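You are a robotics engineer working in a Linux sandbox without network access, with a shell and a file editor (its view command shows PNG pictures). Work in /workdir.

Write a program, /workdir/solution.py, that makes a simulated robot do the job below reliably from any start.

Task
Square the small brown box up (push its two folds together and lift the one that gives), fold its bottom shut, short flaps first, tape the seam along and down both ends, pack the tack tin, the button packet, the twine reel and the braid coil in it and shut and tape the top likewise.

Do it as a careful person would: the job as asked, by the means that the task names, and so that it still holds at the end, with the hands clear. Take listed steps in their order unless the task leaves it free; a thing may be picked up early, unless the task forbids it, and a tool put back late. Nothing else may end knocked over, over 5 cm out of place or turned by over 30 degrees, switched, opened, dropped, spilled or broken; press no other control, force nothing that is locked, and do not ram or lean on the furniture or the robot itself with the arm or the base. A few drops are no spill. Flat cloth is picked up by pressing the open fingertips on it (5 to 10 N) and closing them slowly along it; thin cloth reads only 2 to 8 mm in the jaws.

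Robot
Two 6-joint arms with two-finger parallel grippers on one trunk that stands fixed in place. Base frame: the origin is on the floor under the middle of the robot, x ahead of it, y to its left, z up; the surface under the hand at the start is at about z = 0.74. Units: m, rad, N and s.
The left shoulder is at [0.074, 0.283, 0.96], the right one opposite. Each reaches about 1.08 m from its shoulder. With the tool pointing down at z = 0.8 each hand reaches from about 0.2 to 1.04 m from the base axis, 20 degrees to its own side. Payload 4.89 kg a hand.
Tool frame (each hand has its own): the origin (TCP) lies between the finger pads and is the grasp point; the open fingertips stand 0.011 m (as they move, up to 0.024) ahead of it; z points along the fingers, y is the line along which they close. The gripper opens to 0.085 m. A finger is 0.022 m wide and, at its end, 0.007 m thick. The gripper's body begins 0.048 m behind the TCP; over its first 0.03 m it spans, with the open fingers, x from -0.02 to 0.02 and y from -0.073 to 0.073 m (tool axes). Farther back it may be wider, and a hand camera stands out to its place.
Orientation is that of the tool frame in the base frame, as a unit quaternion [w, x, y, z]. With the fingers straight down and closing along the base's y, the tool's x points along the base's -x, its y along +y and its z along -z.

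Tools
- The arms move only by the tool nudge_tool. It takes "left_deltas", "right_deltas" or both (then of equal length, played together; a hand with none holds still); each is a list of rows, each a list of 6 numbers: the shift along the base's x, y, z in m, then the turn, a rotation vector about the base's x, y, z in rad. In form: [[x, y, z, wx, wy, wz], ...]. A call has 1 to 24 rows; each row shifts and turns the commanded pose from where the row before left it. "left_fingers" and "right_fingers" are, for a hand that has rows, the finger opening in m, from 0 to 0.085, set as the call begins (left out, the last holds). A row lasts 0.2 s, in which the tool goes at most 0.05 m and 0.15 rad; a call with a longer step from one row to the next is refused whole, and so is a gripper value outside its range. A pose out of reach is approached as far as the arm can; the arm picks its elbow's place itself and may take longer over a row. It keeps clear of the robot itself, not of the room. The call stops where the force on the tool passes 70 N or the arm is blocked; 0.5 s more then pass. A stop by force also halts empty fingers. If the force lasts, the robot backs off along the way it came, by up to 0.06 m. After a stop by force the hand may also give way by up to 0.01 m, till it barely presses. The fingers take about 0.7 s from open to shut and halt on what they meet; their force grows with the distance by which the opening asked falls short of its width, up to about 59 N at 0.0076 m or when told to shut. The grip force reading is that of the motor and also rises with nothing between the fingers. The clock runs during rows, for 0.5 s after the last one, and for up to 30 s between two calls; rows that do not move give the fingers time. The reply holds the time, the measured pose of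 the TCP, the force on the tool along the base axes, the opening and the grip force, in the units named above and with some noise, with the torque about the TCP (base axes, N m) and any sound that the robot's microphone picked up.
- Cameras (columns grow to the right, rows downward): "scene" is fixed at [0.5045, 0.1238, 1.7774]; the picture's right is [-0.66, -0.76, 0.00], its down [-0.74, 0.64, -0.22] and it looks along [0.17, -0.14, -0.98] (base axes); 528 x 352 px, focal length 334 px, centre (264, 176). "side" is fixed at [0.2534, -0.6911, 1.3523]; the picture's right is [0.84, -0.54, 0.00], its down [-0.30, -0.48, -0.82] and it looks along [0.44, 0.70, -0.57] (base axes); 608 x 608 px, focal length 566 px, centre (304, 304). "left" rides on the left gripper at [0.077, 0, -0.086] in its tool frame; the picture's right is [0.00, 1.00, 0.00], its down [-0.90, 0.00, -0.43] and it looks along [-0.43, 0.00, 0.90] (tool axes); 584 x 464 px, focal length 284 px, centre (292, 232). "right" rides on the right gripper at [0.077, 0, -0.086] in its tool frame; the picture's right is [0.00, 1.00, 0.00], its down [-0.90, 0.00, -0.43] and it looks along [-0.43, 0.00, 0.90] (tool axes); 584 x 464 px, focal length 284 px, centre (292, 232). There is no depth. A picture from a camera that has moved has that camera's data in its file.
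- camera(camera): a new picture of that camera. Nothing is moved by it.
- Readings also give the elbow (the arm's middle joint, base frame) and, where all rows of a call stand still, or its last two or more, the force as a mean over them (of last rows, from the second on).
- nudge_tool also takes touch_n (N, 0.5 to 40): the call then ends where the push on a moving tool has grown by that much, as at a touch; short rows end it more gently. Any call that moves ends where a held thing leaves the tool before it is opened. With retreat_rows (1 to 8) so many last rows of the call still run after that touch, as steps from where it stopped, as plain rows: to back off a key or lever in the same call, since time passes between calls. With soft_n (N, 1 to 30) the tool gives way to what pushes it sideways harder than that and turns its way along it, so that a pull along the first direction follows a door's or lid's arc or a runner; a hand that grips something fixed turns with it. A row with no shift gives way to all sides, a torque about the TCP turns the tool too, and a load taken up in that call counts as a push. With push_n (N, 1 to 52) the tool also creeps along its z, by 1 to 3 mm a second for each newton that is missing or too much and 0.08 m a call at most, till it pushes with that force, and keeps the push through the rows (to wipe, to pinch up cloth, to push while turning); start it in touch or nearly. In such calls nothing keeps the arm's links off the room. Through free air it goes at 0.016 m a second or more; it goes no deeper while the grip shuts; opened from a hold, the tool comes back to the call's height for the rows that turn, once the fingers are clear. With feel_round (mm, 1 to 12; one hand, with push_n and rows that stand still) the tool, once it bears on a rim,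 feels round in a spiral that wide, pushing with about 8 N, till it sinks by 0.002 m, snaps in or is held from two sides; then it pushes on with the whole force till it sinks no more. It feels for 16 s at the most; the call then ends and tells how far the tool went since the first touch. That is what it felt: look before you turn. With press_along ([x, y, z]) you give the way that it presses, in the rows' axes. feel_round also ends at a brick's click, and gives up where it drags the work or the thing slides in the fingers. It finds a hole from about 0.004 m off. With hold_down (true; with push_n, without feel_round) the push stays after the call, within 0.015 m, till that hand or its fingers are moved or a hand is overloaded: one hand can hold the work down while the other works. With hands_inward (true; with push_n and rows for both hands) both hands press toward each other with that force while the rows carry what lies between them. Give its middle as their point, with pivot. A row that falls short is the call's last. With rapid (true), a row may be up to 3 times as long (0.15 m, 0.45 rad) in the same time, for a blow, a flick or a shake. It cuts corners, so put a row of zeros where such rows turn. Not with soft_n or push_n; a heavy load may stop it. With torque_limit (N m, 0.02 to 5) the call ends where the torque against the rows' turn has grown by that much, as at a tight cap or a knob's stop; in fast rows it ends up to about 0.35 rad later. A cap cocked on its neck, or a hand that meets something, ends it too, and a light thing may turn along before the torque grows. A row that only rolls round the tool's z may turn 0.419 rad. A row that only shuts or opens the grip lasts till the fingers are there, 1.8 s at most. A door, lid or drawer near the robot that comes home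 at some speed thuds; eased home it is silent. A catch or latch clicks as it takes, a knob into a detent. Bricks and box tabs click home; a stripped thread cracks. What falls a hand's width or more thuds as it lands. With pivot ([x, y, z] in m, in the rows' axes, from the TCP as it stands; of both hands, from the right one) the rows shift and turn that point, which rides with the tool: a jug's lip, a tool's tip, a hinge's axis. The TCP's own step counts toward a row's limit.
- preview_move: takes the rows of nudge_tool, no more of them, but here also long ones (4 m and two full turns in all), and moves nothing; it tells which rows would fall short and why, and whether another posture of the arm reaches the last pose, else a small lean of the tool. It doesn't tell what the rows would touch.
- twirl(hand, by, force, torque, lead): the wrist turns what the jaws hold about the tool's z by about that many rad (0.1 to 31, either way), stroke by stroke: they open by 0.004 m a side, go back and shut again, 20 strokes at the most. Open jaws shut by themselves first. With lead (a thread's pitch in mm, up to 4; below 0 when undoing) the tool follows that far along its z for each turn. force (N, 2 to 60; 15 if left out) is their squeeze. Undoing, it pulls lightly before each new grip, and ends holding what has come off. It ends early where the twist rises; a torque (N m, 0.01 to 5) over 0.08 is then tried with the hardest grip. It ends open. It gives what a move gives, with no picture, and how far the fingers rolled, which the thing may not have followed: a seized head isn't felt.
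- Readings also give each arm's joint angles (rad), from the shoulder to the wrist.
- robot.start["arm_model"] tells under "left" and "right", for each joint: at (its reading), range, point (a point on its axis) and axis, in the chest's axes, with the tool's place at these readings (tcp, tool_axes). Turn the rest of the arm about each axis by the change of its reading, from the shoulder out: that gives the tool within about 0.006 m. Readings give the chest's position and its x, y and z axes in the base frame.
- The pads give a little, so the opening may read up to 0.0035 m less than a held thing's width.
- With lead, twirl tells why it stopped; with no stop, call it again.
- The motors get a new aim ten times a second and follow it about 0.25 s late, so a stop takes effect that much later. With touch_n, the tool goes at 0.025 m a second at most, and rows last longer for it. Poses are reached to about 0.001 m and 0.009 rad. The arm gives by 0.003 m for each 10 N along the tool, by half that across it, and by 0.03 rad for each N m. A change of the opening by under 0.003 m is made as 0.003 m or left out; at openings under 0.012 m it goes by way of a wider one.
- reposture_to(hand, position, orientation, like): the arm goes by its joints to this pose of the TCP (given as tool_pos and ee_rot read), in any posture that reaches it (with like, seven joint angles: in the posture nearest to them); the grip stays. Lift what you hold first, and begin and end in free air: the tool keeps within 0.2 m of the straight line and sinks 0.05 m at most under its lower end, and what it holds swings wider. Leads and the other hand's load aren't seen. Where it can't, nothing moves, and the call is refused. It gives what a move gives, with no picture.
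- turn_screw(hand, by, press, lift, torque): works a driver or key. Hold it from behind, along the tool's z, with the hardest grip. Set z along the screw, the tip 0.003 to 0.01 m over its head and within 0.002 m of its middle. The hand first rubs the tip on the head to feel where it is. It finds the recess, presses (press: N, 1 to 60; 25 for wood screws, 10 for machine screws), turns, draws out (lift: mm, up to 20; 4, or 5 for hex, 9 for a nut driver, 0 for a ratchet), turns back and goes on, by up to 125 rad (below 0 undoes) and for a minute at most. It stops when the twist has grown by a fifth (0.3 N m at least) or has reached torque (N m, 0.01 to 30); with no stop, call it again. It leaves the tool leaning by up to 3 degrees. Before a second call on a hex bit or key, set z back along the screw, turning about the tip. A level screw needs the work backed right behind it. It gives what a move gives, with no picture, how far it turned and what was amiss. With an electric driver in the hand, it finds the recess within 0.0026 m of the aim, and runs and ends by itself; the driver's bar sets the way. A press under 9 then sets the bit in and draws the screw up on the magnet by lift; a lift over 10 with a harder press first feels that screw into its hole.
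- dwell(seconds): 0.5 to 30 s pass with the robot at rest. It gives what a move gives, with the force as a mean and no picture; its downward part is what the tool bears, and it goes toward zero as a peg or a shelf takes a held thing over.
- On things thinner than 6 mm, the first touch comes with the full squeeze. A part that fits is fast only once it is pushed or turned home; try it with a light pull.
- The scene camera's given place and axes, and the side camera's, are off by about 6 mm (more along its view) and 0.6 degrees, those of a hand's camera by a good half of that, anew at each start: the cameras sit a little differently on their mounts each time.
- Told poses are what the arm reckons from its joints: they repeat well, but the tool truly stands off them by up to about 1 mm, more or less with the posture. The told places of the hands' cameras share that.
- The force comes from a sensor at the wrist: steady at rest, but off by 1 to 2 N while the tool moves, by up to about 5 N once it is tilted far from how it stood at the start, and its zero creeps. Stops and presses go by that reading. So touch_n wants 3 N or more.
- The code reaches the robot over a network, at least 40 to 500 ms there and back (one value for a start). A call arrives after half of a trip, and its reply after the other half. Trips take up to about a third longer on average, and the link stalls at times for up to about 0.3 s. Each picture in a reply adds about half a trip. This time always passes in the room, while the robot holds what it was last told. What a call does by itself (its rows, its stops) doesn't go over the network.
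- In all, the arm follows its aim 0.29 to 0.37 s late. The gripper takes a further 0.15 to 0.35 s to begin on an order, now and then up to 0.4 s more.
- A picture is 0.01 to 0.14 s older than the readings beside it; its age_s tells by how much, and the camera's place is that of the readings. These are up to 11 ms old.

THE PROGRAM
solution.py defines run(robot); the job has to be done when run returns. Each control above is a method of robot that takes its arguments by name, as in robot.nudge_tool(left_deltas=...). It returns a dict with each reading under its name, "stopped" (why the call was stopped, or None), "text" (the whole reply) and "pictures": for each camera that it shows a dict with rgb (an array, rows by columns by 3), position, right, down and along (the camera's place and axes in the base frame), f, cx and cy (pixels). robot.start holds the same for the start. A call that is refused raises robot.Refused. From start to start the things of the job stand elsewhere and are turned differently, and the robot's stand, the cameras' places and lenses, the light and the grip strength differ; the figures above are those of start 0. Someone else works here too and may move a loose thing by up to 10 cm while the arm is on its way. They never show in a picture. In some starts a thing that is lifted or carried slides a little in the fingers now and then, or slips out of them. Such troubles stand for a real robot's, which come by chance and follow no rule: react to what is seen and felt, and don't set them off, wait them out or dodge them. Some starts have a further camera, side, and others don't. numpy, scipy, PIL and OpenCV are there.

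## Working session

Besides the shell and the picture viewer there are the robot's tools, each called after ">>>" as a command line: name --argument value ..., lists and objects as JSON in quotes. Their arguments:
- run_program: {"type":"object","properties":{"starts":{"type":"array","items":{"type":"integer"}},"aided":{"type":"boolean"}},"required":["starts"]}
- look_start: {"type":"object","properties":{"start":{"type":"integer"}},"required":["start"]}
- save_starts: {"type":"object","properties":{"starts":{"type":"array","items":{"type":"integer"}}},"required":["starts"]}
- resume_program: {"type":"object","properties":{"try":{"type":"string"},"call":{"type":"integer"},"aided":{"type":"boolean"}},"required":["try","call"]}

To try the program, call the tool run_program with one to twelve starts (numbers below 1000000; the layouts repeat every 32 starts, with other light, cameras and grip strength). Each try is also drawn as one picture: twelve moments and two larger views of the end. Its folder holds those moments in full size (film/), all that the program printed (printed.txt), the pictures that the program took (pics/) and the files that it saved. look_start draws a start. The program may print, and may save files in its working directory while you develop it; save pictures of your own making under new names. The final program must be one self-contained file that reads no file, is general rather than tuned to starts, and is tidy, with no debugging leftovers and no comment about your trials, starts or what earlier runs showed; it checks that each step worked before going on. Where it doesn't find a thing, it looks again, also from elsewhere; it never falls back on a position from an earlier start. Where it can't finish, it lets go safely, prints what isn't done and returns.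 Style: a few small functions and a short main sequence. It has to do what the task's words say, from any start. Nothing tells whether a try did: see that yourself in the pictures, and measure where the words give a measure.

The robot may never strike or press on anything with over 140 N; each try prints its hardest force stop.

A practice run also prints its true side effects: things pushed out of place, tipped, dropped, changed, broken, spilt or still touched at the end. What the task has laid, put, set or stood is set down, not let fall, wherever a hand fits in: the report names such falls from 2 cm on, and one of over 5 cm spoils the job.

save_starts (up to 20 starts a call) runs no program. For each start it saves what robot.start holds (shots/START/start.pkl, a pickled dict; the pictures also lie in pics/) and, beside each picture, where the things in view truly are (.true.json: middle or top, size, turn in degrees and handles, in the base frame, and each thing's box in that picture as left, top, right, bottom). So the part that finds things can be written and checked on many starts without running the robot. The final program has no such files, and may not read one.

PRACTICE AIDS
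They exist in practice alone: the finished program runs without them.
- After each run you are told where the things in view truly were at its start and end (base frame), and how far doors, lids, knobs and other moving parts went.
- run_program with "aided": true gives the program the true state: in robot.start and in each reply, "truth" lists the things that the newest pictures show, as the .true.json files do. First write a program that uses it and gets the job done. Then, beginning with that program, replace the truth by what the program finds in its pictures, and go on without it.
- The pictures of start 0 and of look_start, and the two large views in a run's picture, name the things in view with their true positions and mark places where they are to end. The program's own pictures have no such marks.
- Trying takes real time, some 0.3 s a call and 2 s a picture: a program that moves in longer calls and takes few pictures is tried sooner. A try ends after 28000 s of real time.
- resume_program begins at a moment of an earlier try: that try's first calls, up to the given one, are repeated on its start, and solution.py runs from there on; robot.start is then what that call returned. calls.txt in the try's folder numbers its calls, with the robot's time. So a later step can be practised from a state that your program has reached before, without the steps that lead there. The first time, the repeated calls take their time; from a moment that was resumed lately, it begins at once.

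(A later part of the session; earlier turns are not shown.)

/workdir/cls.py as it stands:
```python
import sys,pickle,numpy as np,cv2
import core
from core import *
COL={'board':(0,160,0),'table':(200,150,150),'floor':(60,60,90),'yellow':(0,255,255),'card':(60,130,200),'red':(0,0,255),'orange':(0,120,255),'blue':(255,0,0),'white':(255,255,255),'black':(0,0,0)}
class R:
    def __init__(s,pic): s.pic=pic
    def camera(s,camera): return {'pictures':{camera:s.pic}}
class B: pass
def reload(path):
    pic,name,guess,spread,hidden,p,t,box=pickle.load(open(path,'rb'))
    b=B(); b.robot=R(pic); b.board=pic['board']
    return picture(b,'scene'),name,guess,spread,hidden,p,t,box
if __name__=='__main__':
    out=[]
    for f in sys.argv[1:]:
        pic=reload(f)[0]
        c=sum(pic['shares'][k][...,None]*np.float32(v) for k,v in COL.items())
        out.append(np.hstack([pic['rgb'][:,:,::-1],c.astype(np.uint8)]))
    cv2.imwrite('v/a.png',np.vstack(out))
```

>>> run_program --starts '[32,53,1,11,12,15]' --aided true

```text
start 32: the program ran to its end; ended at 1186 s after 452 calls; force stops 0; side effects: none; picture: runs/049_start32/film.png
truly, at the start (base frame, m): small brown box middle [0.697, -0.166, 0.748], turned -85.0 degrees; tack tin middle [0.752, 0.271, 0.759], turned 160.0 degrees; small brown box inside top [0.655, -0.17, 0.819], turned -85.0 degrees; button packet middle [0.626, 0.185, 0.761], turned -21.0 degrees; twine reel middle [0.867, 0.123, 0.765], turned 83.0 degrees; braid coil middle [0.79, 0.18, 0.758], turned -90.0 degrees; small brown box front bottom flap middle [0.614, -0.173, 0.748], turned to 0.0 degrees (shut 90.0, open 0.0); small brown box back bottom flap middle [0.625, -0.313, 0.757], turned to 0.0 degrees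 (shut 90.0, open 0.0); small brown box left bottom flap middle [0.615, -0.143, 0.754], turned to 0.0 degrees (shut 90.0, open 0.0); small brown box right bottom flap middle [0.631, -0.342, 0.75], turned to -0.0 degrees (shut 90.0, open 0.0); small brown box back wall middle [0.709, -0.306, 0.757], turned to 178.0 degrees (shut 90.0, open 0.0); small brown box left wall middle [0.695, -0.136, 0.754], turned to 2.0 degrees (shut 90.0, open 0.0); small brown box right wall middle [0.711, -0.336, 0.75], turned to 2.0 degrees (shut 90.0, open 0.0); packing board middle [0.73, -0.18, 0.743], turned -90.0 degrees; small brown box left top flap middle [0.775, -0.13, 0.754], turned to 0.0 degrees (shut 90.0, open 0.0); small brown box front top flap middle [0.781, -0.16, 0.748], turned to 0.0 degrees (shut 90.0, open 0.0)
truly, at the end (base frame, m): small brown box middle [0.63, -0.279, 0.796], turned 151.0 degrees; small brown box inside top [0.665, -0.216, 0.754], turned 151.0 degrees; button packet middle [0.685, -0.187, 0.768], turned 150.0 degrees; twine reel middle [0.651, -0.243, 0.798], turned 42.0 degrees; braid coil middle [0.683, -0.189, 0.796], turned 80.0 degrees; small brown box front top flap middle [0.647, -0.248, 0.844], turned to 90.3 degrees (shut 90.0, open 0.0); small brown box right top flap middle [0.607, -0.184, 0.84], turned to 90.0 degrees (shut 90.0, open 0.0); small brown box left top flap middle [0.722, -0.249, 0.84], turned to 90.0 degrees (shut 90.0, open 0.0); small brown box back top flap middle [0.682, -0.185, 0.844], turned to 90.3 degrees (shut 90.0, open 0.0); red tape gun middle [0.738, -0.506, 0.775], turned 0.0 degrees; small brown box right wall middle [0.576, -0.166, 0.796], turned to 89.9 degrees (shut 90.0, open 0.0); small brown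 box left wall middle [0.754, -0.266, 0.796], turned to 89.9 degrees (shut 90.0, open 0.0); small brown box front bottom flap middle [0.647, -0.248, 0.748], turned to 90.0 degrees (shut 90.0, open 0.0); small brown box right bottom flap middle [0.607, -0.184, 0.751], turned to 89.7 degrees (shut 90.0, open 0.0)
truly, parts that move: small brown box front bottom flap turns from 90 (shut) to 0 (open) degrees: 0 at the start, 0 to 90.3 on the way, 90 at the end; small brown box back bottom flap turns from 90 (shut) to 0 (open) degrees: 0 at the start, -1.9 to 90.3 on the way, 90 at the end; small brown box left bottom flap turns from 90 (shut) to 0 (open) degrees: 0 at the start, 0 to 143.6 on the way, 89.7 at the end; small brown box right bottom flap turns from 90 (shut) to 0 (open) degrees: -0 at the start, -0 to 144 on the way, 89.7 at the end; small brown box back wall turns from 90 (shut) to 0 (open) degrees: 178 at the start, 45 to 178 on the way, 90.1 at the end; small brown box left wall turns from 90 (shut) to 0 (open) degrees: 2 at the start, 2 to 135 on the way, 89.9 at the end; small brown box right wall turns from 90 (shut) to 0 (open) degrees: 2 at the start, 2 to 135 on the way, 89.9 at the end; small brown box left top flap turns from 90 (shut) to 0 (open) degrees: 0 at the start, -4.7 to 142.4 on the way, 90 at the end
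Trouble: it slipped out of the fingers
Trouble: it slipped out of the fingers
Trouble: the tape gun has slid in the fingers

start 53: the program ran to its end; ended at 1276 s after 479 calls; force stops 0; side effects: none; picture: runs/049_start53/film.png
truly, at the start (base frame, m): small brown box middle [0.719, -0.166, 0.748], turned -89.0 degrees; tack tin middle [0.749, 0.218, 0.759], turned -105.0 degrees; small brown box inside top [0.676, -0.167, 0.819], turned -89.0 degrees; button packet middle [0.624, 0.036, 0.761], turned -65.0 degrees; twine reel middle [0.871, 0.046, 0.765], turned 36.0 degrees; braid coil middle [0.781, 0.124, 0.758], turned -89.0 degrees; small brown box back bottom flap middle [0.636, -0.307, 0.757], turned to 0.0 degrees (shut 90.0, open 0.0); small brown box right bottom flap middle [0.64, -0.337, 0.75], turned to -0.0 degrees (shut 90.0, open 0.0); small brown box back wall middle [0.72, -0.306, 0.757], turned to 178.0 degrees (shut 90.0, open 0.0); small brown box right wall middle [0.72, -0.337, 0.75], turned to 2.0 degrees (shut 90.0, open 0.0); small brown box front bottom flap middle [0.635, -0.167, 0.748], turned to 0.0 degrees (shut 90.0, open 0.0); small brown box left bottom flap middle [0.638, -0.137, 0.754], turned to 0.0 degrees (shut 90.0, open 0.0); packing board middle [0.724, -0.236, 0.743], turned -89.0 degrees; small brown box left wall middle [0.718, -0.136, 0.754], turned to 2.0 degrees (shut 90.0, open 0.0); small brown box back top flap middle [0.804, -0.306, 0.757], turned to 0.0 degrees (shut 90.0, open 0.0); small brown box right top flap middle [0.8, -0.336, 0.75], turned to -0.0 degrees (shut 90.0, open 0.0)
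truly, at the end (base frame, m): small brown box middle [0.619, -0.326, 0.796], turned 143.0 degrees; tack tin middle [0.649, -0.286, 0.764], turned -111.0 degrees; small brown box inside top [0.662, -0.268, 0.754], turned 143.0 degrees; button packet middle [0.682, -0.227, 0.767], turned -38.0 degrees; twine reel middle [0.647, -0.294, 0.798], turned -10.0 degrees; braid coil middle [0.68, -0.245, 0.794], turned 42.0 degrees; small brown box front top flap middle [0.636, -0.303, 0.866], turned to 52.4 degrees (shut 90.0, open 0.0); small brown box right top flap middle [0.609, -0.228, 0.842], turned to 87.0 degrees (shut 90.0, open 0.0); small brown box left top flap middle [0.715, -0.308, 0.842], turned to 87.7 degrees (shut 90.0, open 0.0); small brown box right wall middle [0.581, -0.207, 0.796], turned to 89.7 degrees (shut 90.0, open 0.0); small brown box left wall middle [0.744, -0.329, 0.796], turned to 89.7 degrees (shut 90.0, open 0.0); small brown box front bottom flap middle [0.641, -0.297, 0.748], turned to 90.0 degrees (shut 90.0, open 0.0); small brown box back top flap middle [0.725, -0.184, 0.857], turned to -68.2 degrees (shut 90.0, open 0.0); red tape gun middle [0.726, -0.562, 0.775], turned 1.0 degrees; small brown box right bottom flap middle [0.609, -0.228, 0.751], turned to 89.7 degrees (shut 90.0, open 0.0); yellow air stapler magazine slide middle [0.615, 0.668, 0.762], slid to 0.0 (shut 0.0, open 0.11)
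truly, parts that move: small brown box back bottom flap turns from 90 (shut) to 0 (open) degrees: 0 at the start, -1.8 to 90.3 on the way, 90 at the end; small brown box right bottom flap turns from 90 (shut) to 0 (open) degrees: -0 at the start, -0 to 143.6 on the way, 89.7 at the end; small brown box back wall turns from 90 (shut) to 0 (open) degrees: 178 at the start, 45 to 178 on the way, 90.3 at the end; small brown box right wall turns from 90 (shut) to 0 (open) degrees: 2 at the start, 2 to 135 on the way, 89.7 at the end; small brown box front bottom flap turns from 90 (shut) to 0 (open) degrees: 0 at the start, 0 to 90.3 on the way, 90 at the end; small brown box left bottom flap turns from 90 (shut) to 0 (open) degrees: 0 at the start, 0 to 144.2 on the way, 89.7 at the end; small brown box left wall turns from 90 (shut) to 0 (open) degrees: 2 at the start, 2 to 135 on the way, 89.7 at the end; small brown box back top flap turns from 90 (shut) to 0 (open) degrees: 0 at the start, -121.6 to 0.8 on the way, -68.2 at the end
Trouble: it slipped out of the fingers
Trouble: the button packet is not in the fingers
Trouble: a flap was not under the fingers
Trouble: the long flaps jam on the short ones
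Trouble: a flap was not under the fingers
Trouble: a flap was not under the fingers
Trouble: a flap was not under the fingers
Trouble: a flap was not under the fingers
Trouble: a flap was not under the fingers
Trouble: a flap was not under the fingers
Not done: fold the top shut
EXC Failed('job')

start 1: the program ran to its end; ended at 1354 s after 458 calls; force stops 0; side effects: none; picture: runs/049_start1/film.png
truly, at the start (base frame, m): small brown box middle [0.775, -0.26, 0.748], turned -90.0 degrees; tack tin middle [0.82, -0.011, 0.761], turned -68.0 degrees; small brown box inside top [0.733, -0.26, 0.819], turned -90.0 degrees; button packet middle [0.668, 0.096, 0.761], turned -112.0 degrees; twine reel middle [0.921, -0.053, 0.765], turned 26.0 degrees; braid coil middle [0.844, 0.125, 0.756], turned -147.0 degrees; small brown box back bottom flap middle [0.691, -0.4, 0.757], turned to 0.0 degrees (shut 90.0, open 0.0); small brown box right bottom flap middle [0.695, -0.43, 0.75], turned to -0.0 degrees (shut 90.0, open 0.0); small brown box front bottom flap middle [0.691, -0.26, 0.748], turned to 0.0 degrees (shut 90.0, open 0.0); small brown box back wall middle [0.775, -0.4, 0.757], turned to 178.0 degrees (shut 90.0, open 0.0); small brown box left bottom flap middle [0.695, -0.23, 0.754], turned to 0.0 degrees (shut 90.0, open 0.0); small brown box right wall middle [0.775, -0.43, 0.75], turned to 2.0 degrees (shut 90.0, open 0.0); packing board middle [0.78, -0.33, 0.743], turned -90.0 degrees; small brown box left wall middle [0.775, -0.23, 0.754], turned to 2.0 degrees (shut 90.0, open 0.0); small brown box back top flap middle [0.859, -0.4, 0.757], turned to 0.0 degrees (shut 90.0, open 0.0); small brown box right top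 flap middle [0.855, -0.43, 0.75], turned to -0.0 degrees (shut 90.0, open 0.0)
truly, at the end (base frame, m): small brown box middle [0.667, -0.342, 0.796], turned 148.0 degrees; tack tin middle [0.686, -0.306, 0.764], turned -131.0 degrees; small brown box inside top [0.704, -0.281, 0.754], turned 148.0 degrees; button packet middle [0.721, -0.251, 0.768], turned -31.0 degrees; twine reel middle [0.685, -0.307, 0.798], turned -18.0 degrees; braid coil middle [0.721, -0.25, 0.796], turned -17.0 degrees; small brown box front top flap middle [0.685, -0.312, 0.844], turned to 90.3 degrees (shut 90.0, open 0.0); small brown box right top flap middle [0.647, -0.245, 0.84], turned to 90.0 degrees (shut 90.0, open 0.0); small brown box left top flap middle [0.759, -0.316, 0.84], turned to 90.0 degrees (shut 90.0, open 0.0); small brown box back top flap middle [0.721, -0.249, 0.844], turned to 90.3 degrees (shut 90.0, open 0.0); small brown box right wall middle [0.616, -0.227, 0.796], turned to 88.7 degrees (shut 90.0, open 0.0); yellow air stapler magazine slide middle [0.665, 0.568, 0.762], slid to 0.0 (shut 0.0, open 0.11); small brown box front bottom flap middle [0.685, -0.312, 0.748], turned to 90.0 degrees (shut 90.0, open 0.0); small brown box left wall middle [0.79, -0.334, 0.796], turned to 88.7 degrees (shut 90.0, open 0.0); small brown box right bottom flap middle [0.647, -0.245, 0.751], turned to 89.7 degrees (shut 90.0, open 0.0); small brown box back wall middle [0.739, -0.218, 0.796], turned to 91.3 degrees (shut 90.0, open 0.0)
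truly, parts that move: small brown box back bottom flap turns from 90 (shut) to 0 (open) degrees: 0 at the start, -1.8 to 90.3 on the way, 90 at the end; small brown box right bottom flap turns from 90 (shut) to 0 (open) degrees: -0 at the start, -0 to 145.6 on the way, 89.7 at the end; small brown box front bottom flap turns from 90 (shut) to 0 (open) degrees: 0 at the start, 0 to 90.3 on the way, 90 at the end; small brown box back wall turns from 90 (shut) to 0 (open) degrees: 178 at the start, 45 to 178 on the way, 91.3 at the end; small brown box left bottom flap turns from 90 (shut) to 0 (open) degrees: 0 at the start, 0 to 147.4 on the way, 89.7 at the end; small brown box right wall turns from 90 (shut) to 0 (open) degrees: 2 at the start, 2 to 135 on the way, 88.7 at the end; small brown box left wall turns from 90 (shut) to 0 (open) degrees: 2 at the start, 2 to 135 on the way, 88.7 at the end; small brown box back top flap turns from 90 (shut) to 0 (open) degrees: 0 at the start, -89.2 to 90.3 on the way, 90.3 at the end
Trouble: the tape gun has slid in the fingers
Trouble: the tape gun has slid in the fingers
Trouble: it slipped out of the fingers

start 11: the program ran to its end; ended at 985 s after 378 calls; force stops 0; side effects: none; picture: runs/049_start11/film.png
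truly, at the start (base frame, m): small brown box middle [0.775, -0.06, 0.748], turned -90.0 degrees; tack tin middle [0.635, 0.104, 0.761], turned 77.0 degrees; small brown box inside top [0.733, -0.06, 0.819], turned -90.0 degrees; button packet middle [0.681, 0.287, 0.761], turned 115.0 degrees; twine reel middle [0.864, 0.162, 0.765], turned -176.0 degrees; braid coil middle [0.899, 0.249, 0.758], turned 22.0 degrees; small brown box back bottom flap middle [0.691, -0.2, 0.757], turned to 0.0 degrees (shut 90.0, open 0.0); small brown box right bottom flap middle [0.695, -0.23, 0.75], turned to -0.0 degrees (shut 90.0, open 0.0); small brown box back wall middle [0.775, -0.2, 0.757], turned to 178.0 degrees (shut 90.0, open 0.0); small brown box right wall middle [0.775, -0.23, 0.75], turned to 2.0 degrees (shut 90.0, open 0.0); small brown box front bottom flap middle [0.691, -0.06, 0.748], turned to 0.0 degrees (shut 90.0, open 0.0); small brown box left bottom flap middle [0.695, -0.03, 0.754], turned to 0.0 degrees (shut 90.0, open 0.0); packing board middle [0.78, -0.13, 0.743], turned -90.0 degrees; small brown box left wall middle [0.775, -0.03, 0.754], turned to 2.0 degrees (shut 90.0, open 0.0); small brown box back top flap middle [0.859, -0.2, 0.757], turned to 0.0 degrees (shut 90.0, open 0.0); small brown box right top flap middle [0.855, -0.23, 0.75], turned to -0.0 degrees (shut 90.0, open 0.0)
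truly, at the end (base frame, m): small brown box middle [0.667, -0.273, 0.796], turned 149.0 degrees; tack tin middle [0.693, -0.232, 0.764], turned 46.0 degrees; small brown box inside top [0.704, -0.211, 0.754], turned 149.0 degrees; button packet middle [0.724, -0.178, 0.768], turned -31.0 degrees; twine reel middle [0.691, -0.236, 0.798], turned 141.0 degrees; braid coil middle [0.721, -0.184, 0.796], turned 155.0 degrees; small brown box front top flap middle [0.686, -0.242, 0.844], turned to 90.3 degrees (shut 90.0, open 0.0); small brown box right top flap middle [0.647, -0.176, 0.84], turned to 90.0 degrees (shut 90.0, open 0.0); small brown box left top flap middle [0.76, -0.245, 0.84], turned to 90.0 degrees (shut 90.0, open 0.0); small brown box back top flap middle [0.721, -0.179, 0.844], turned to 90.3 degrees (shut 90.0, open 0.0); small brown box right wall middle [0.616, -0.158, 0.796], turned to 89.2 degrees (shut 90.0, open 0.0); red tape gun middle [0.778, -0.45, 0.775], turned 0.0 degrees; small brown box front bottom flap middle [0.686, -0.242, 0.748], turned to 90.0 degrees (shut 90.0, open 0.0)
truly, parts that move: small brown box back bottom flap turns from 90 (shut) to 0 (open) degrees: 0 at the start, -1.9 to 90.3 on the way, 90 at the end; small brown box right bottom flap turns from 90 (shut) to 0 (open) degrees: -0 at the start, -0 to 146.1 on the way, 89.7 at the end; small brown box back wall turns from 90 (shut) to 0 (open) degrees: 178 at the start, 45 to 178 on the way, 90.8 at the end; small brown box right wall turns from 90 (shut) to 0 (open) degrees: 2 at the start, 2 to 135 on the way, 89.2 at the end; small brown box front bottom flap turns from 90 (shut) to 0 (open) degrees: 0 at the start, 0 to 90.3 on the way, 90 at the end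; small brown box left bottom flap turns from 90 (shut) to 0 (open) degrees: 0 at the start, 0 to 143 on the way, 89.7 at the end; small brown box left wall turns from 90 (shut) to 0 (open) degrees: 2 at the start, 2 to 135 on the way, 89.2 at the end; small brown box back top flap turns from 90 (shut) to 0 (open) degrees: 0 at the start, -89.2 to 90.3 on the way, 90.3 at the end

start 12: the program ran to its end; ended at 1343 s after 444 calls; force stops 0; side effects: none; picture: runs/049_start12/film.png
truly, at the start (base frame, m): small brown box middle [0.858, -0.28, 0.748], turned -94.0 degrees; tack tin middle [0.737, -0.127, 0.761], turned -15.0 degrees; small brown box inside top [0.816, -0.277, 0.819], turned -94.0 degrees; button packet middle [0.784, 0.127, 0.761], turned -43.0 degrees; twine reel middle [0.976, -0.084, 0.765], turned -179.0 degrees; braid coil middle [0.959, 0.111, 0.758], turned 87.0 degrees; small brown box front bottom flap middle [0.774, -0.274, 0.748], turned to 0.0 degrees (shut 90.0, open 0.0); small brown box left bottom flap middle [0.78, -0.245, 0.754], turned to 0.0 degrees (shut 90.0, open 0.0); small brown box back bottom flap middle [0.764, -0.414, 0.757], turned to 0.0 degrees (shut 90.0, open 0.0); small brown box right bottom flap middle [0.766, -0.444, 0.75], turned to -0.0 degrees (shut 90.0, open 0.0); small brown box left wall middle [0.86, -0.25, 0.754], turned to 2.0 degrees (shut 90.0, open 0.0); small brown box back wall middle [0.848, -0.42, 0.757], turned to 178.0 degrees (shut 90.0, open 0.0)
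truly, at the end (base frame, m): small brown box middle [0.761, -0.314, 0.796], turned 149.0 degrees; tack tin middle [0.783, -0.282, 0.764], turned -57.0 degrees; small brown box inside top [0.798, -0.253, 0.754], turned 149.0 degrees; button packet middle [0.813, -0.22, 0.768], turned 149.0 degrees; twine reel middle [0.78, -0.281, 0.798], turned 144.0 degrees; braid coil middle [0.816, -0.221, 0.796], turned -139.0 degrees; small brown box front top flap middle [0.78, -0.284, 0.844], turned to 90.3 degrees (shut 90.0, open 0.0); small brown box right top flap middle [0.74, -0.217, 0.84], turned to 90.0 degrees (shut 90.0, open 0.0); small brown box right wall middle [0.709, -0.199, 0.796], turned to 88.3 degrees (shut 90.0, open 0.0); yellow air stapler hose coupler middle [0.656, 0.682, 0.762], turned -82.0 degrees
truly, parts that move: small brown box front bottom flap turns from 90 (shut) to 0 (open) degrees: 0 at the start, 0 to 90.3 on the way, 90 at the end; small brown box left bottom flap turns from 90 (shut) to 0 (open) degrees: 0 at the start, 0 to 146.1 on the way, 89.7 at the end; small brown box back bottom flap turns from 90 (shut) to 0 (open) degrees: 0 at the start, -2.1 to 90.3 on the way, 90 at the end; small brown box right bottom flap turns from 90 (shut) to 0 (open) degrees: -0 at the start, -0 to 146.6 on the way, 89.7 at the end; small brown box left wall turns from 90 (shut) to 0 (open) degrees: 2 at the start, 2 to 135 on the way, 88.3 at the end; small brown box back wall turns from 90 (shut) to 0 (open) degrees: 178 at the start, 45 to 178 on the way, 91.7 at the end; small brown box left top flap turns from 90 (shut) to 0 (open) degrees: 0 at the start, -4.5 to 144.1 on the way, 90 at the end; small brown box back top flap turns from 90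 (shut) to 0 (open) degrees: 0 at the start, -88.3 to 90.3 on the way, 90.3 at the end
Trouble: the fold does not give
Trouble: the fold does not give
Trouble: the fold does not give
Trouble: the braid coil is not in the fingers

start 15: the program ran to its end; ended at 645 s after 242 calls; force stops 0; side effects: none; picture: runs/049_start15/film.png
truly, at the start (base frame, m): small brown box middle [0.87, -0.169, 0.748], turned -89.0 degrees; tack tin middle [0.852, 0.205, 0.761], turned 100.0 degrees; small brown box inside top [0.828, -0.169, 0.819], turned -89.0 degrees; button packet middle [0.799, 0.072, 0.761], turned -11.0 degrees; twine reel middle [0.966, -0.015, 0.765], turned 124.0 degrees; braid coil middle [0.939, 0.147, 0.758], turned -104.0 degrees; small brown box back bottom flap middle [0.788, -0.31, 0.757], turned to 0.0 degrees (shut 90.0, open 0.0); small brown box right bottom flap middle [0.793, -0.34, 0.75], turned to -0.0 degrees (shut 90.0, open 0.0); small brown box front bottom flap middle [0.786, -0.17, 0.748], turned to 0.0 degrees (shut 90.0, open 0.0); small brown box back wall middle [0.872, -0.309, 0.757], turned to 178.0 degrees (shut 90.0, open 0.0); small brown box left bottom flap middle [0.789, -0.14, 0.754], turned to 0.0 degrees (shut 90.0, open 0.0); small brown box right wall middle [0.873, -0.339, 0.75], turned to 2.0 degrees (shut 90.0, open 0.0); packing board middle [0.876, -0.239, 0.743], turned -89.0 degrees; small brown box left wall middle [0.869, -0.139, 0.754], turned to 2.0 degrees (shut 90.0, open 0.0)
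truly, at the end (base frame, m): small brown box middle [0.752, -0.261, 0.865], turned -29.0 degrees; tack tin middle [0.852, 0.206, 0.76], turned 100.0 degrees; small brown box inside top [0.786, -0.199, 0.907], turned -29.0 degrees; button packet middle [0.799, 0.072, 0.761], turned -11.0 degrees; twine reel middle [0.966, -0.015, 0.765], turned 124.0 degrees; braid coil middle [0.938, 0.147, 0.758], turned -104.0 degrees; small brown box front bottom flap middle [0.769, -0.23, 0.913], turned to 90.3 degrees (shut 90.0, open 0.0); small brown box left bottom flap middle [0.729, -0.167, 0.909], turned to 90.0 degrees (shut 90.0, open 0.0); small brown box left wall middle [0.698, -0.149, 0.865], turned to 89.5 degrees (shut 90.0, open 0.0); small brown box right bottom flap middle [0.845, -0.231, 0.909], turned to 90.0 degrees (shut 90.0, open 0.0); small brown box front top flap middle [0.752, -0.261, 0.781], turned to 0.6 degrees (shut 90.0, open 0.0); small brown box back bottom flap middle [0.805, -0.167, 0.913], turned to 90.3 degrees (shut 90.0, open 0.0)
truly, parts that move: small brown box back bottom flap turns from 90 (shut) to 0 (open) degrees: 0 at the start, -2.1 to 90.3 on the way, 90.3 at the end; small brown box right bottom flap turns from 90 (shut) to 0 (open) degrees: -0 at the start, -0 to 144.4 on the way, 90 at the end; small brown box front bottom flap turns from 90 (shut) to 0 (open) degrees: 0 at the start, 0 to 90.3 on the way, 90.3 at the end; small brown box back wall turns from 90 (shut) to 0 (open) degrees: 178 at the start, 45 to 178 on the way, 90.5 at the end; small brown box left bottom flap turns from 90 (shut) to 0 (open) degrees: 0 at the start, 0 to 143.6 on the way, 90 at the end; small brown box right wall turns from 90 (shut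) to 0 (open) degrees: 2 at the start, 2 to 135 on the way, 89.5 at the end; small brown box left wall turns from 90 (shut) to 0 (open) degrees: 2 at the start, 2 to 135 on the way, 89.5 at the end; small brown box back top flap turns from 90 (shut) to 0 (open) degrees: 0 at the start, -0.5 to 0.7 on the way, 0.5 at the end
Trouble: the tape gun has slid in the fingers
Trouble: it slipped out of the fingers
Trouble: the tape gun is no longer where it was seen
Trouble: the tape gun is no longer where it was seen
Trouble: the tape gun is no longer where it was seen
Trouble: the tape gun is no longer where it was seen
Trouble: the tape gun is no longer where it was seen
Trouble: the tape gun is no longer where it was seen
Not done: tape the bottom
EXC Failed('job')
```

```bash
cd /workdir; python3 ev.py 049 | awk '!s[substr($0,15)]++' | cut -c1-170; L=$(grep -n '== step 12' runs/049_start53/log.txt | cut -d: -f1); sed -n "$L,$((L+42))p" runs/049_start53/log.txt | grep -v ' cam$' | cut -c1-200
```

```text
049_start1 calls 458 last step 13  tin[ 2 31 18]/0 packet[  1 -34  22]/0 reel[ 2 32 52]/0 coil[  2 -35  50]/0 gun [3 6 0] -1 box [0.704, -0.281] 148.0
     [s4 L121] the tape gun has slid in the fingers
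     [s13 L436] the tape gun has slid in the fingers
     [s13 L506] it slipped out of the fingers
049_start11 calls 378 last step 13  tin[-1 24 18]/0 packet[  0 -39  22]/0 reel[-2 28 52]/0 coil[ -1 -32  50]/0 gun [0 5 0] 0 box [0.704, -0.211] 149.0
049_start12 calls 444 last step 13  tin[-2 33 18]/0 packet[  4 -36  22]/0 reel[ 1 33 52]/0 coil[  1 -37  50]/0 gun [ 3 -1  0] 0 box [0.798, -0.253] 149.0
     [s1 L36] the fold does not give
     [s11 L367] the braid coil is not in the fingers
049_start15 calls 242 last step 4  tin[-139  386   14]/12 packet[-120  243   15]/0 reel[ 68 248  19]/0 coil[-35 376  12]/0 gun [ 5 33  0] 29 box [0.786, -0.199] -29.0
     [s4 L190] it slipped out of the fingers
     [s4 L209] the tape gun is no longer where it was seen
     [s4 L290]!! Not done: tape the bottom
     [s4 L297]EXC Failed('job')
049_start32 calls 452 last step 13  tin[-1 28 18]/0 packet[ -3 -35  22]/0 reel[-1 30 52]/0 coil[ -3 -32  50]/0 gun [10 -1  0] 0 box [0.665, -0.216] 151.0
049_start53 calls 479 last step 12  tin[ 0 22 18]/0 packet[  9 -45  21]/3 reel[-4 30 52]/0 coil[ -1 -29  48]/3 gun [ 0 -1  0] 0 box [0.662, -0.268] 143.0
     [s9 L288] the button packet is not in the fingers
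     [s12 L431] a flap was not under the fingers
     [s12 L450] the long flaps jam on the short ones
     [s12 L563]!! Not done: fold the top shut
     [s12 L570]EXC Failed('job')
== step 12 fold the top shut from call 325
326 t836 slide_box:586 |r [.774 -.332 .95] F[-1 0 0] w40.0 g0
327 t840 slide_box:587 |r [.774 -.333 .89] F[0 0 0]
328 t843 slide_box:589 |r [.774 -.333 .89] F[-2 1 0] w3.6 g49
329 t846 slide_box:592 |r [.769 -.252 .89] F[0 -1 0] tin[.668 -.22 .765]/-104/0 in[.68 -.202 .754]/240/0 packet[.694 -.157 .767]/-31/4 reel[.666 -.228 .799]/-3/0 coil[.694 -.175 .794]/49/4
330 t849 slide_box:593 |r [.769 -.251 .89] F[0 1 0] w40.0 g0
331 t850 slide_box:594 |r [.769 -.252 .96] F[0 0 0]
332 t852 slide_box:595 |r [.553 -.246 1.16] F[2 0 0]
   FIT52 box [0.68, -0.201, 60.625, -56.812] q=0.85 err[0 0]
334 t858 bend:660 |l [.552 -.131 .949] F[-1 1 0] w24.4 g0 |r [.8 -.268 .948] F[0 0 0] w24.1 g0
335 t860 bend:662 |l [.552 -.131 .915] F[-1 1 1] |r [.8 -.268 .916] F[-1 0 0]
336 t866 bend:664 |l [.623 -.17 .872] F[-4 0 5] |r [.729 -.228 .87] F[1 -1 3] rt=83 lt=87
337 t867 bend:669
338 t869 bend:671 |l [.604 -.159 .903] F[-1 0 0] |r [.75 -.24 .906] F[0 0 0] rt=44 lt=46
339 t871 bend:672 |l [.604 -.159 .949] F[-1 1 -1] |r [.75 -.24 .948] F[0 0 1]
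340 t875 bend:673 |l [.521 .439 1.112] F[0 0 0]
341 t879 fold_short_flaps:687 |r [.555 -.247 1.15] F[2 0 0]
   FIT53 box [0.678, -0.201, 61.094, -55.125] q=0.91 err[-1  0]
343 t885 bend:660 |l [.596 -.157 .95] F[-1 0 0] w24.4 g0 |r [.757 -.243 .948] F[0 0 0] w24.1 g0
344 t888 bend:662 |l [.596 -.157 .907] F[-1 1 1] |r [.757 -.243 .909] F[-1 0 0]
345 t893 bend:664 |l [.614 -.166 .836] F[1 0 4] |r [.737 -.232 .834] F[-2 1 4] rt=140 lt=146
346 t901 bend:669
347 t904 bend:671 |l [.619 -.169 .882] F[-1 1 0] |r [.732 -.23 .887] F[0 1 0] rt=85 lt=88
348 t905 bend:672 |l [.619 -.169 .949] F[0 1 0] |r [.732 -.229 .948] F[0 0 0]
349 t910 bend:673 |l [.521 .439 1.111] F[-1 1 0]
350 t914 fold_short_flaps:687 |r [.553 -.246 1.146] F[1 0 0]
   FIT54 box [0.678, -0.201, 60.781, -55.5] q=0.91 err[-1  0]
352 t919 bend:660 |l [.694 -.043 .949] F[-2 1 0] w0.0 g40 |r [.558 -.318 .948] F[2 2 0] w24.1 g0
353 t923 bend:662 |l [.693 -.042 .874] F[0 3 2] |r [.558 -.318 .875] F[2 2 0] kt=-82
354 t931 bend:664 |l [.636 -.145 .869] F[3 8 1] |r [.617 -.212 .873] F[0 -2 7] tin[.637 -.327 .764]/-94/0 in[.644 -.307 .754]/250/0 packet[.651 -.261 .767]/-21/3 reel[.637 -.335 .798]/7/0 coil[.654 -.
355 t937 bend:669
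356 t939 bend:671 |l [.647 -.127 .905] F[-2 1 0] |r [.608 -.228 .901] F[2 2 0] tin[.635 -.321 .764]/-97/0 in[.644 -.301 .754]/248/0 packet[.653 -.256 .767]/-24/3 reel[.635 -.329 .798]/4/0 coil[.655 -.
357 t940 bend:672 |l [.647 -.127 .949] F[-1 1 -1] |r [.608 -.228 .949] F[2 2 0]
358 t944 bend:673 |l [.52 .438 1.11] F[0 0 1]
!! Trouble: a flap was not under the fingers
359 t946 back_off:1012 |r [.609 -.228 .979] F[1 3 0]
360 t948 back_off:1012 |l [.52 .438 1.14] F[0 1 0]
361 t949 back_off:1016 |l [.52 .438 1.15] F[-1 1 0]
362 t950 back_off:1017 |l [.52 .44 1.11] F[0 0 1]
363 t952 back_off:1016 |r [.599 -.245 1.036] F[2 3 0]
```

```bash
cd /workdir && grep -n 'FIT.*gun\|thud' runs/049_start15/log.txt | cut -c1-260 | head -12; sed -n '/== step 1 /,/== step 2/p' runs/049_start12/log.txt | grep -v ' cam$' | grep 'lift_fold\|FIT\|!!\|slide' | cut -c1-170 | head -42
```

```text
103:   FIT13 tape gun [1.024, -0.61, 1.062] q=0.77
107:   FIT14 tape gun [1.019, -0.613, -0.5] q=0.48
144:   FIT16 tape gun [1.032, -0.612, 1.062] q=0.77
148:   FIT17 tape gun [1.026, -0.616, -0.812] q=0.49
189:162 t472 lay_gun:769 |r [.839 -.544 1.105] F[-1 -1 1] HEARD thud STOP stopped in row 4 (right hand): the held thing left the tool; the commanded pose is now the measured one gun[.885 -.53 .775]/30/0
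202:   FIT19 tape gun [1.033, -0.501, 30.438] q=0.76
205:   FIT20 tape gun [1.034, -0.501, 30.438] q=0.76
208:   FIT21 tape gun [1.028, -0.51, 29.188] q=0.47 NONE
221:   FIT23 tape gun [1.034, -0.501, 30.438] q=0.77
224:   FIT24 tape gun [1.028, -0.511, 28.875] q=0.47 NONE
237:   FIT26 tape gun [1.034, -0.501, 30.438] q=0.77
240:   FIT27 tape gun [1.028, -0.51, 29.031] q=0.48 NONE
15 t40 slide_flat:439 |r [.852 -.35 .787] F[0 0 0] w85.3 g0
16 t42 slide_flat:440 |r [.852 -.35 .769] F[0 0 2] TOUCH
17 t45 slide_flat:443 |r [.852 -.35 .769] F[-2 0 7]
18 t47 slide_flat:444 |r [.825 -.334 .768] F[4 -2 7] in[.791 -.263 .819]/-4/0
19 t49 slide_flat:445 |r [.823 -.334 .813] F[0 0 0]
20 t52 slide_flat:446 |r [.69 -.349 1.082] F[-1 -1 1]
   FIT7 box [0.832, -0.265, -4.188, 1.2] q=0.95
22 t58 lift_fold:478 |l [.825 -.145 .801] F[-1 -1 2] w0.0 g35 |r [.813 -.52 .8] F[0 0 1] w50.4 g0
23 t61 lift_fold:479 |l [.825 -.145 .772] F[-1 0 6] |r [.813 -.52 .769] F[0 0 1]
24 t64 lift_fold:481 |l [.829 -.154 .772] F[-1 39 12] |r [.813 -.511 .77] F[-4 -42 1] tin[.738 -.132 .761]/-18/0
25 t67 lift_fold:485 |l [.828 -.148 .771] F[1 19 7] |r [.815 -.496 .852] F[-2 -24 5] tin[.737 -.126 .761]/-17/0 in[.792 -.235 .842]/-4/0
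26 t72 lift_fold:487 |l [.825 -.145 .771] F[-2 -2 6] |r [.813 -.52 .77] F[-1 0 0] tin[.735 -.119 .761]/-18/0 in[.79 -.261 .819]/-4/0
!! Trouble: the fold does not give
   FIT8 box [0.831, -0.262, -4.031, 1.2] q=0.95
35 t102 lift_fold:478 |l [.825 -.145 .799] F[-2 -1 2] w0.0 g35 |r [.812 -.517 .799] F[0 -1 0] w50.0 g0
36 t104 lift_fold:479 |l [.824 -.145 .772] F[0 0 7] |r [.813 -.517 .769] F[0 0 1]
37 t107 lift_fold:481 |l [.829 -.152 .771] F[-1 43 12] |r [.814 -.509 .77] F[-3 -45 1] tin[.736 -.124 .761]/-20/0
38 t110 lift_fold:485 |l [.828 -.146 .771] F[1 21 7] |r [.815 -.494 .852] F[-2 -27 6] tin[.735 -.12 .761]/-20/0 in[.793 -.234 .842]/-4/0
39 t115 lift_fold:487 |l [.824 -.146 .771] F[0 -2 5] |r [.812 -.517 .769] F[-1 0 0] tin[.733 -.114 .761]/-21/0 in[.789 -.259 .819]/-4/0
!! Trouble: the fold does not give
   FIT9 box [0.83, -0.262, -3.875, 1.2] q=0.96
48 t144 lift_fold:478 |l [.822 -.142 .801] F[-1 -1 3] w0.0 g36 |r [.814 -.517 .798] F[0 0 1] w50.4 g0
49 t147 lift_fold:479 |l [.822 -.143 .772] F[0 -1 4] |r [.814 -.517 .769] F[-1 0 2]
50 t150 lift_fold:481 |l [.825 -.151 .771] F[-2 43 10] |r [.815 -.508 .769] F[-3 -45 1] tin[.733 -.12 .761]/-22/0
51 t153 lift_fold:485 |l [.824 -.145 .77] F[0 20 6] |r [.816 -.493 .851] F[-1 -26 6] in[.792 -.233 .842]/-4/0
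52 t158 lift_fold:487 |l [.821 -.143 .771] F[-1 -1 3] |r [.814 -.516 .768] F[-1 2 3] tin[.729 -.112 .761]/-23/0 in[.789 -.258 .819]/-4/0
!! Trouble: the fold does not give
   FIT10 box [0.83, -0.261, -3.562, 1.2] q=0.96
61 t187 lift_fold:478 |l [.822 -.142 .8] F[-1 -1 3] w0.0 g36 |r [.814 -.517 .799] F[0 -1 1] w50.4 g0
62 t190 lift_fold:479 |l [.822 -.142 .771] F[0 -1 4] |r [.814 -.517 .769] F[0 0 1]
63 t192 lift_fold:481 |l [.825 -.151 .77] F[-3 42 11] |r [.816 -.508 .771] F[-3 -43 1] tin[.73 -.117 .761]/-25/0
64 t196 lift_fold:485 |l [.822 -.15 .77] F[0 4 5] |r [.817 -.485 .85] F[-1 -6 1] lw=37
65 t198 lift_fold:490 |l [.82 -.181 .769] F[-1 4 4] |r [.816 -.5 .874] F[-1 -3 1] in[.787 -.29 .822]/-4/0 lw=47
66 t202 lift_fold:493 |l [.828 -.17 .77] F[2 1 3] in[.783 -.287 .823]/-3/0
67 t205 lift_fold:494 |r [.821 -.405 .905] F[-1 -2 1] in[.784 -.294 .82]/-3/0 lw=92
68 t208 lift_fold:495 |r [.812 -.559 .838] F[-1 0 0] lw=38
   FIT11 box [0.825, -0.278, -2.312, 90.75] q=0.92
```

```bash
cd /workdir && sed -n 40,54p mock.py | cut -c1-260; python3 cls.py runs/049_start15/fit{20,21}.pkl
```

```text
                    for nm,(p,e,r) in kin.caps(k).items():
                        X=p+(e-p)*np.linspace(0,1,6)[:,None]; note(h+'box',0.0-(np.linalg.norm(X[:,None]-s.pts,axis=2).min()-r),nm)
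            g=kin.gap(K['left'],K['right']); note('gap',0.02-g[0],g[1]+'/'+g[2])
        return s.rep()
def layout(i):
    t=lay.truth(i); T={3:(0.884,-0.312),12:(0.871,-0.306)}
    b=T[i] if i in T else t['packing board']['centre'][:2]
    try: f=lay.flat(t); f=A([*(f[:2]+0.07*G['heading'](np.degrees(f[2])+90)[:2]),np.degrees(f[2])])
    except: f=A([b[0]-0.005,b[1]+0.07,0])
    return A([*b,0.]),f,{n:A([*t[n]['centre'][:2],t[n]['yaw']]) for n in lay.ITEMS}
def run(i):
    board,flat,items=layout(i); r=Robot(); r.edge=board[0]-0.2; first=[1]
    def mfit(pic,shape,guess,spread,hidden=()):
        g=A(guess,float)
        if shape.name=='board': return board
```

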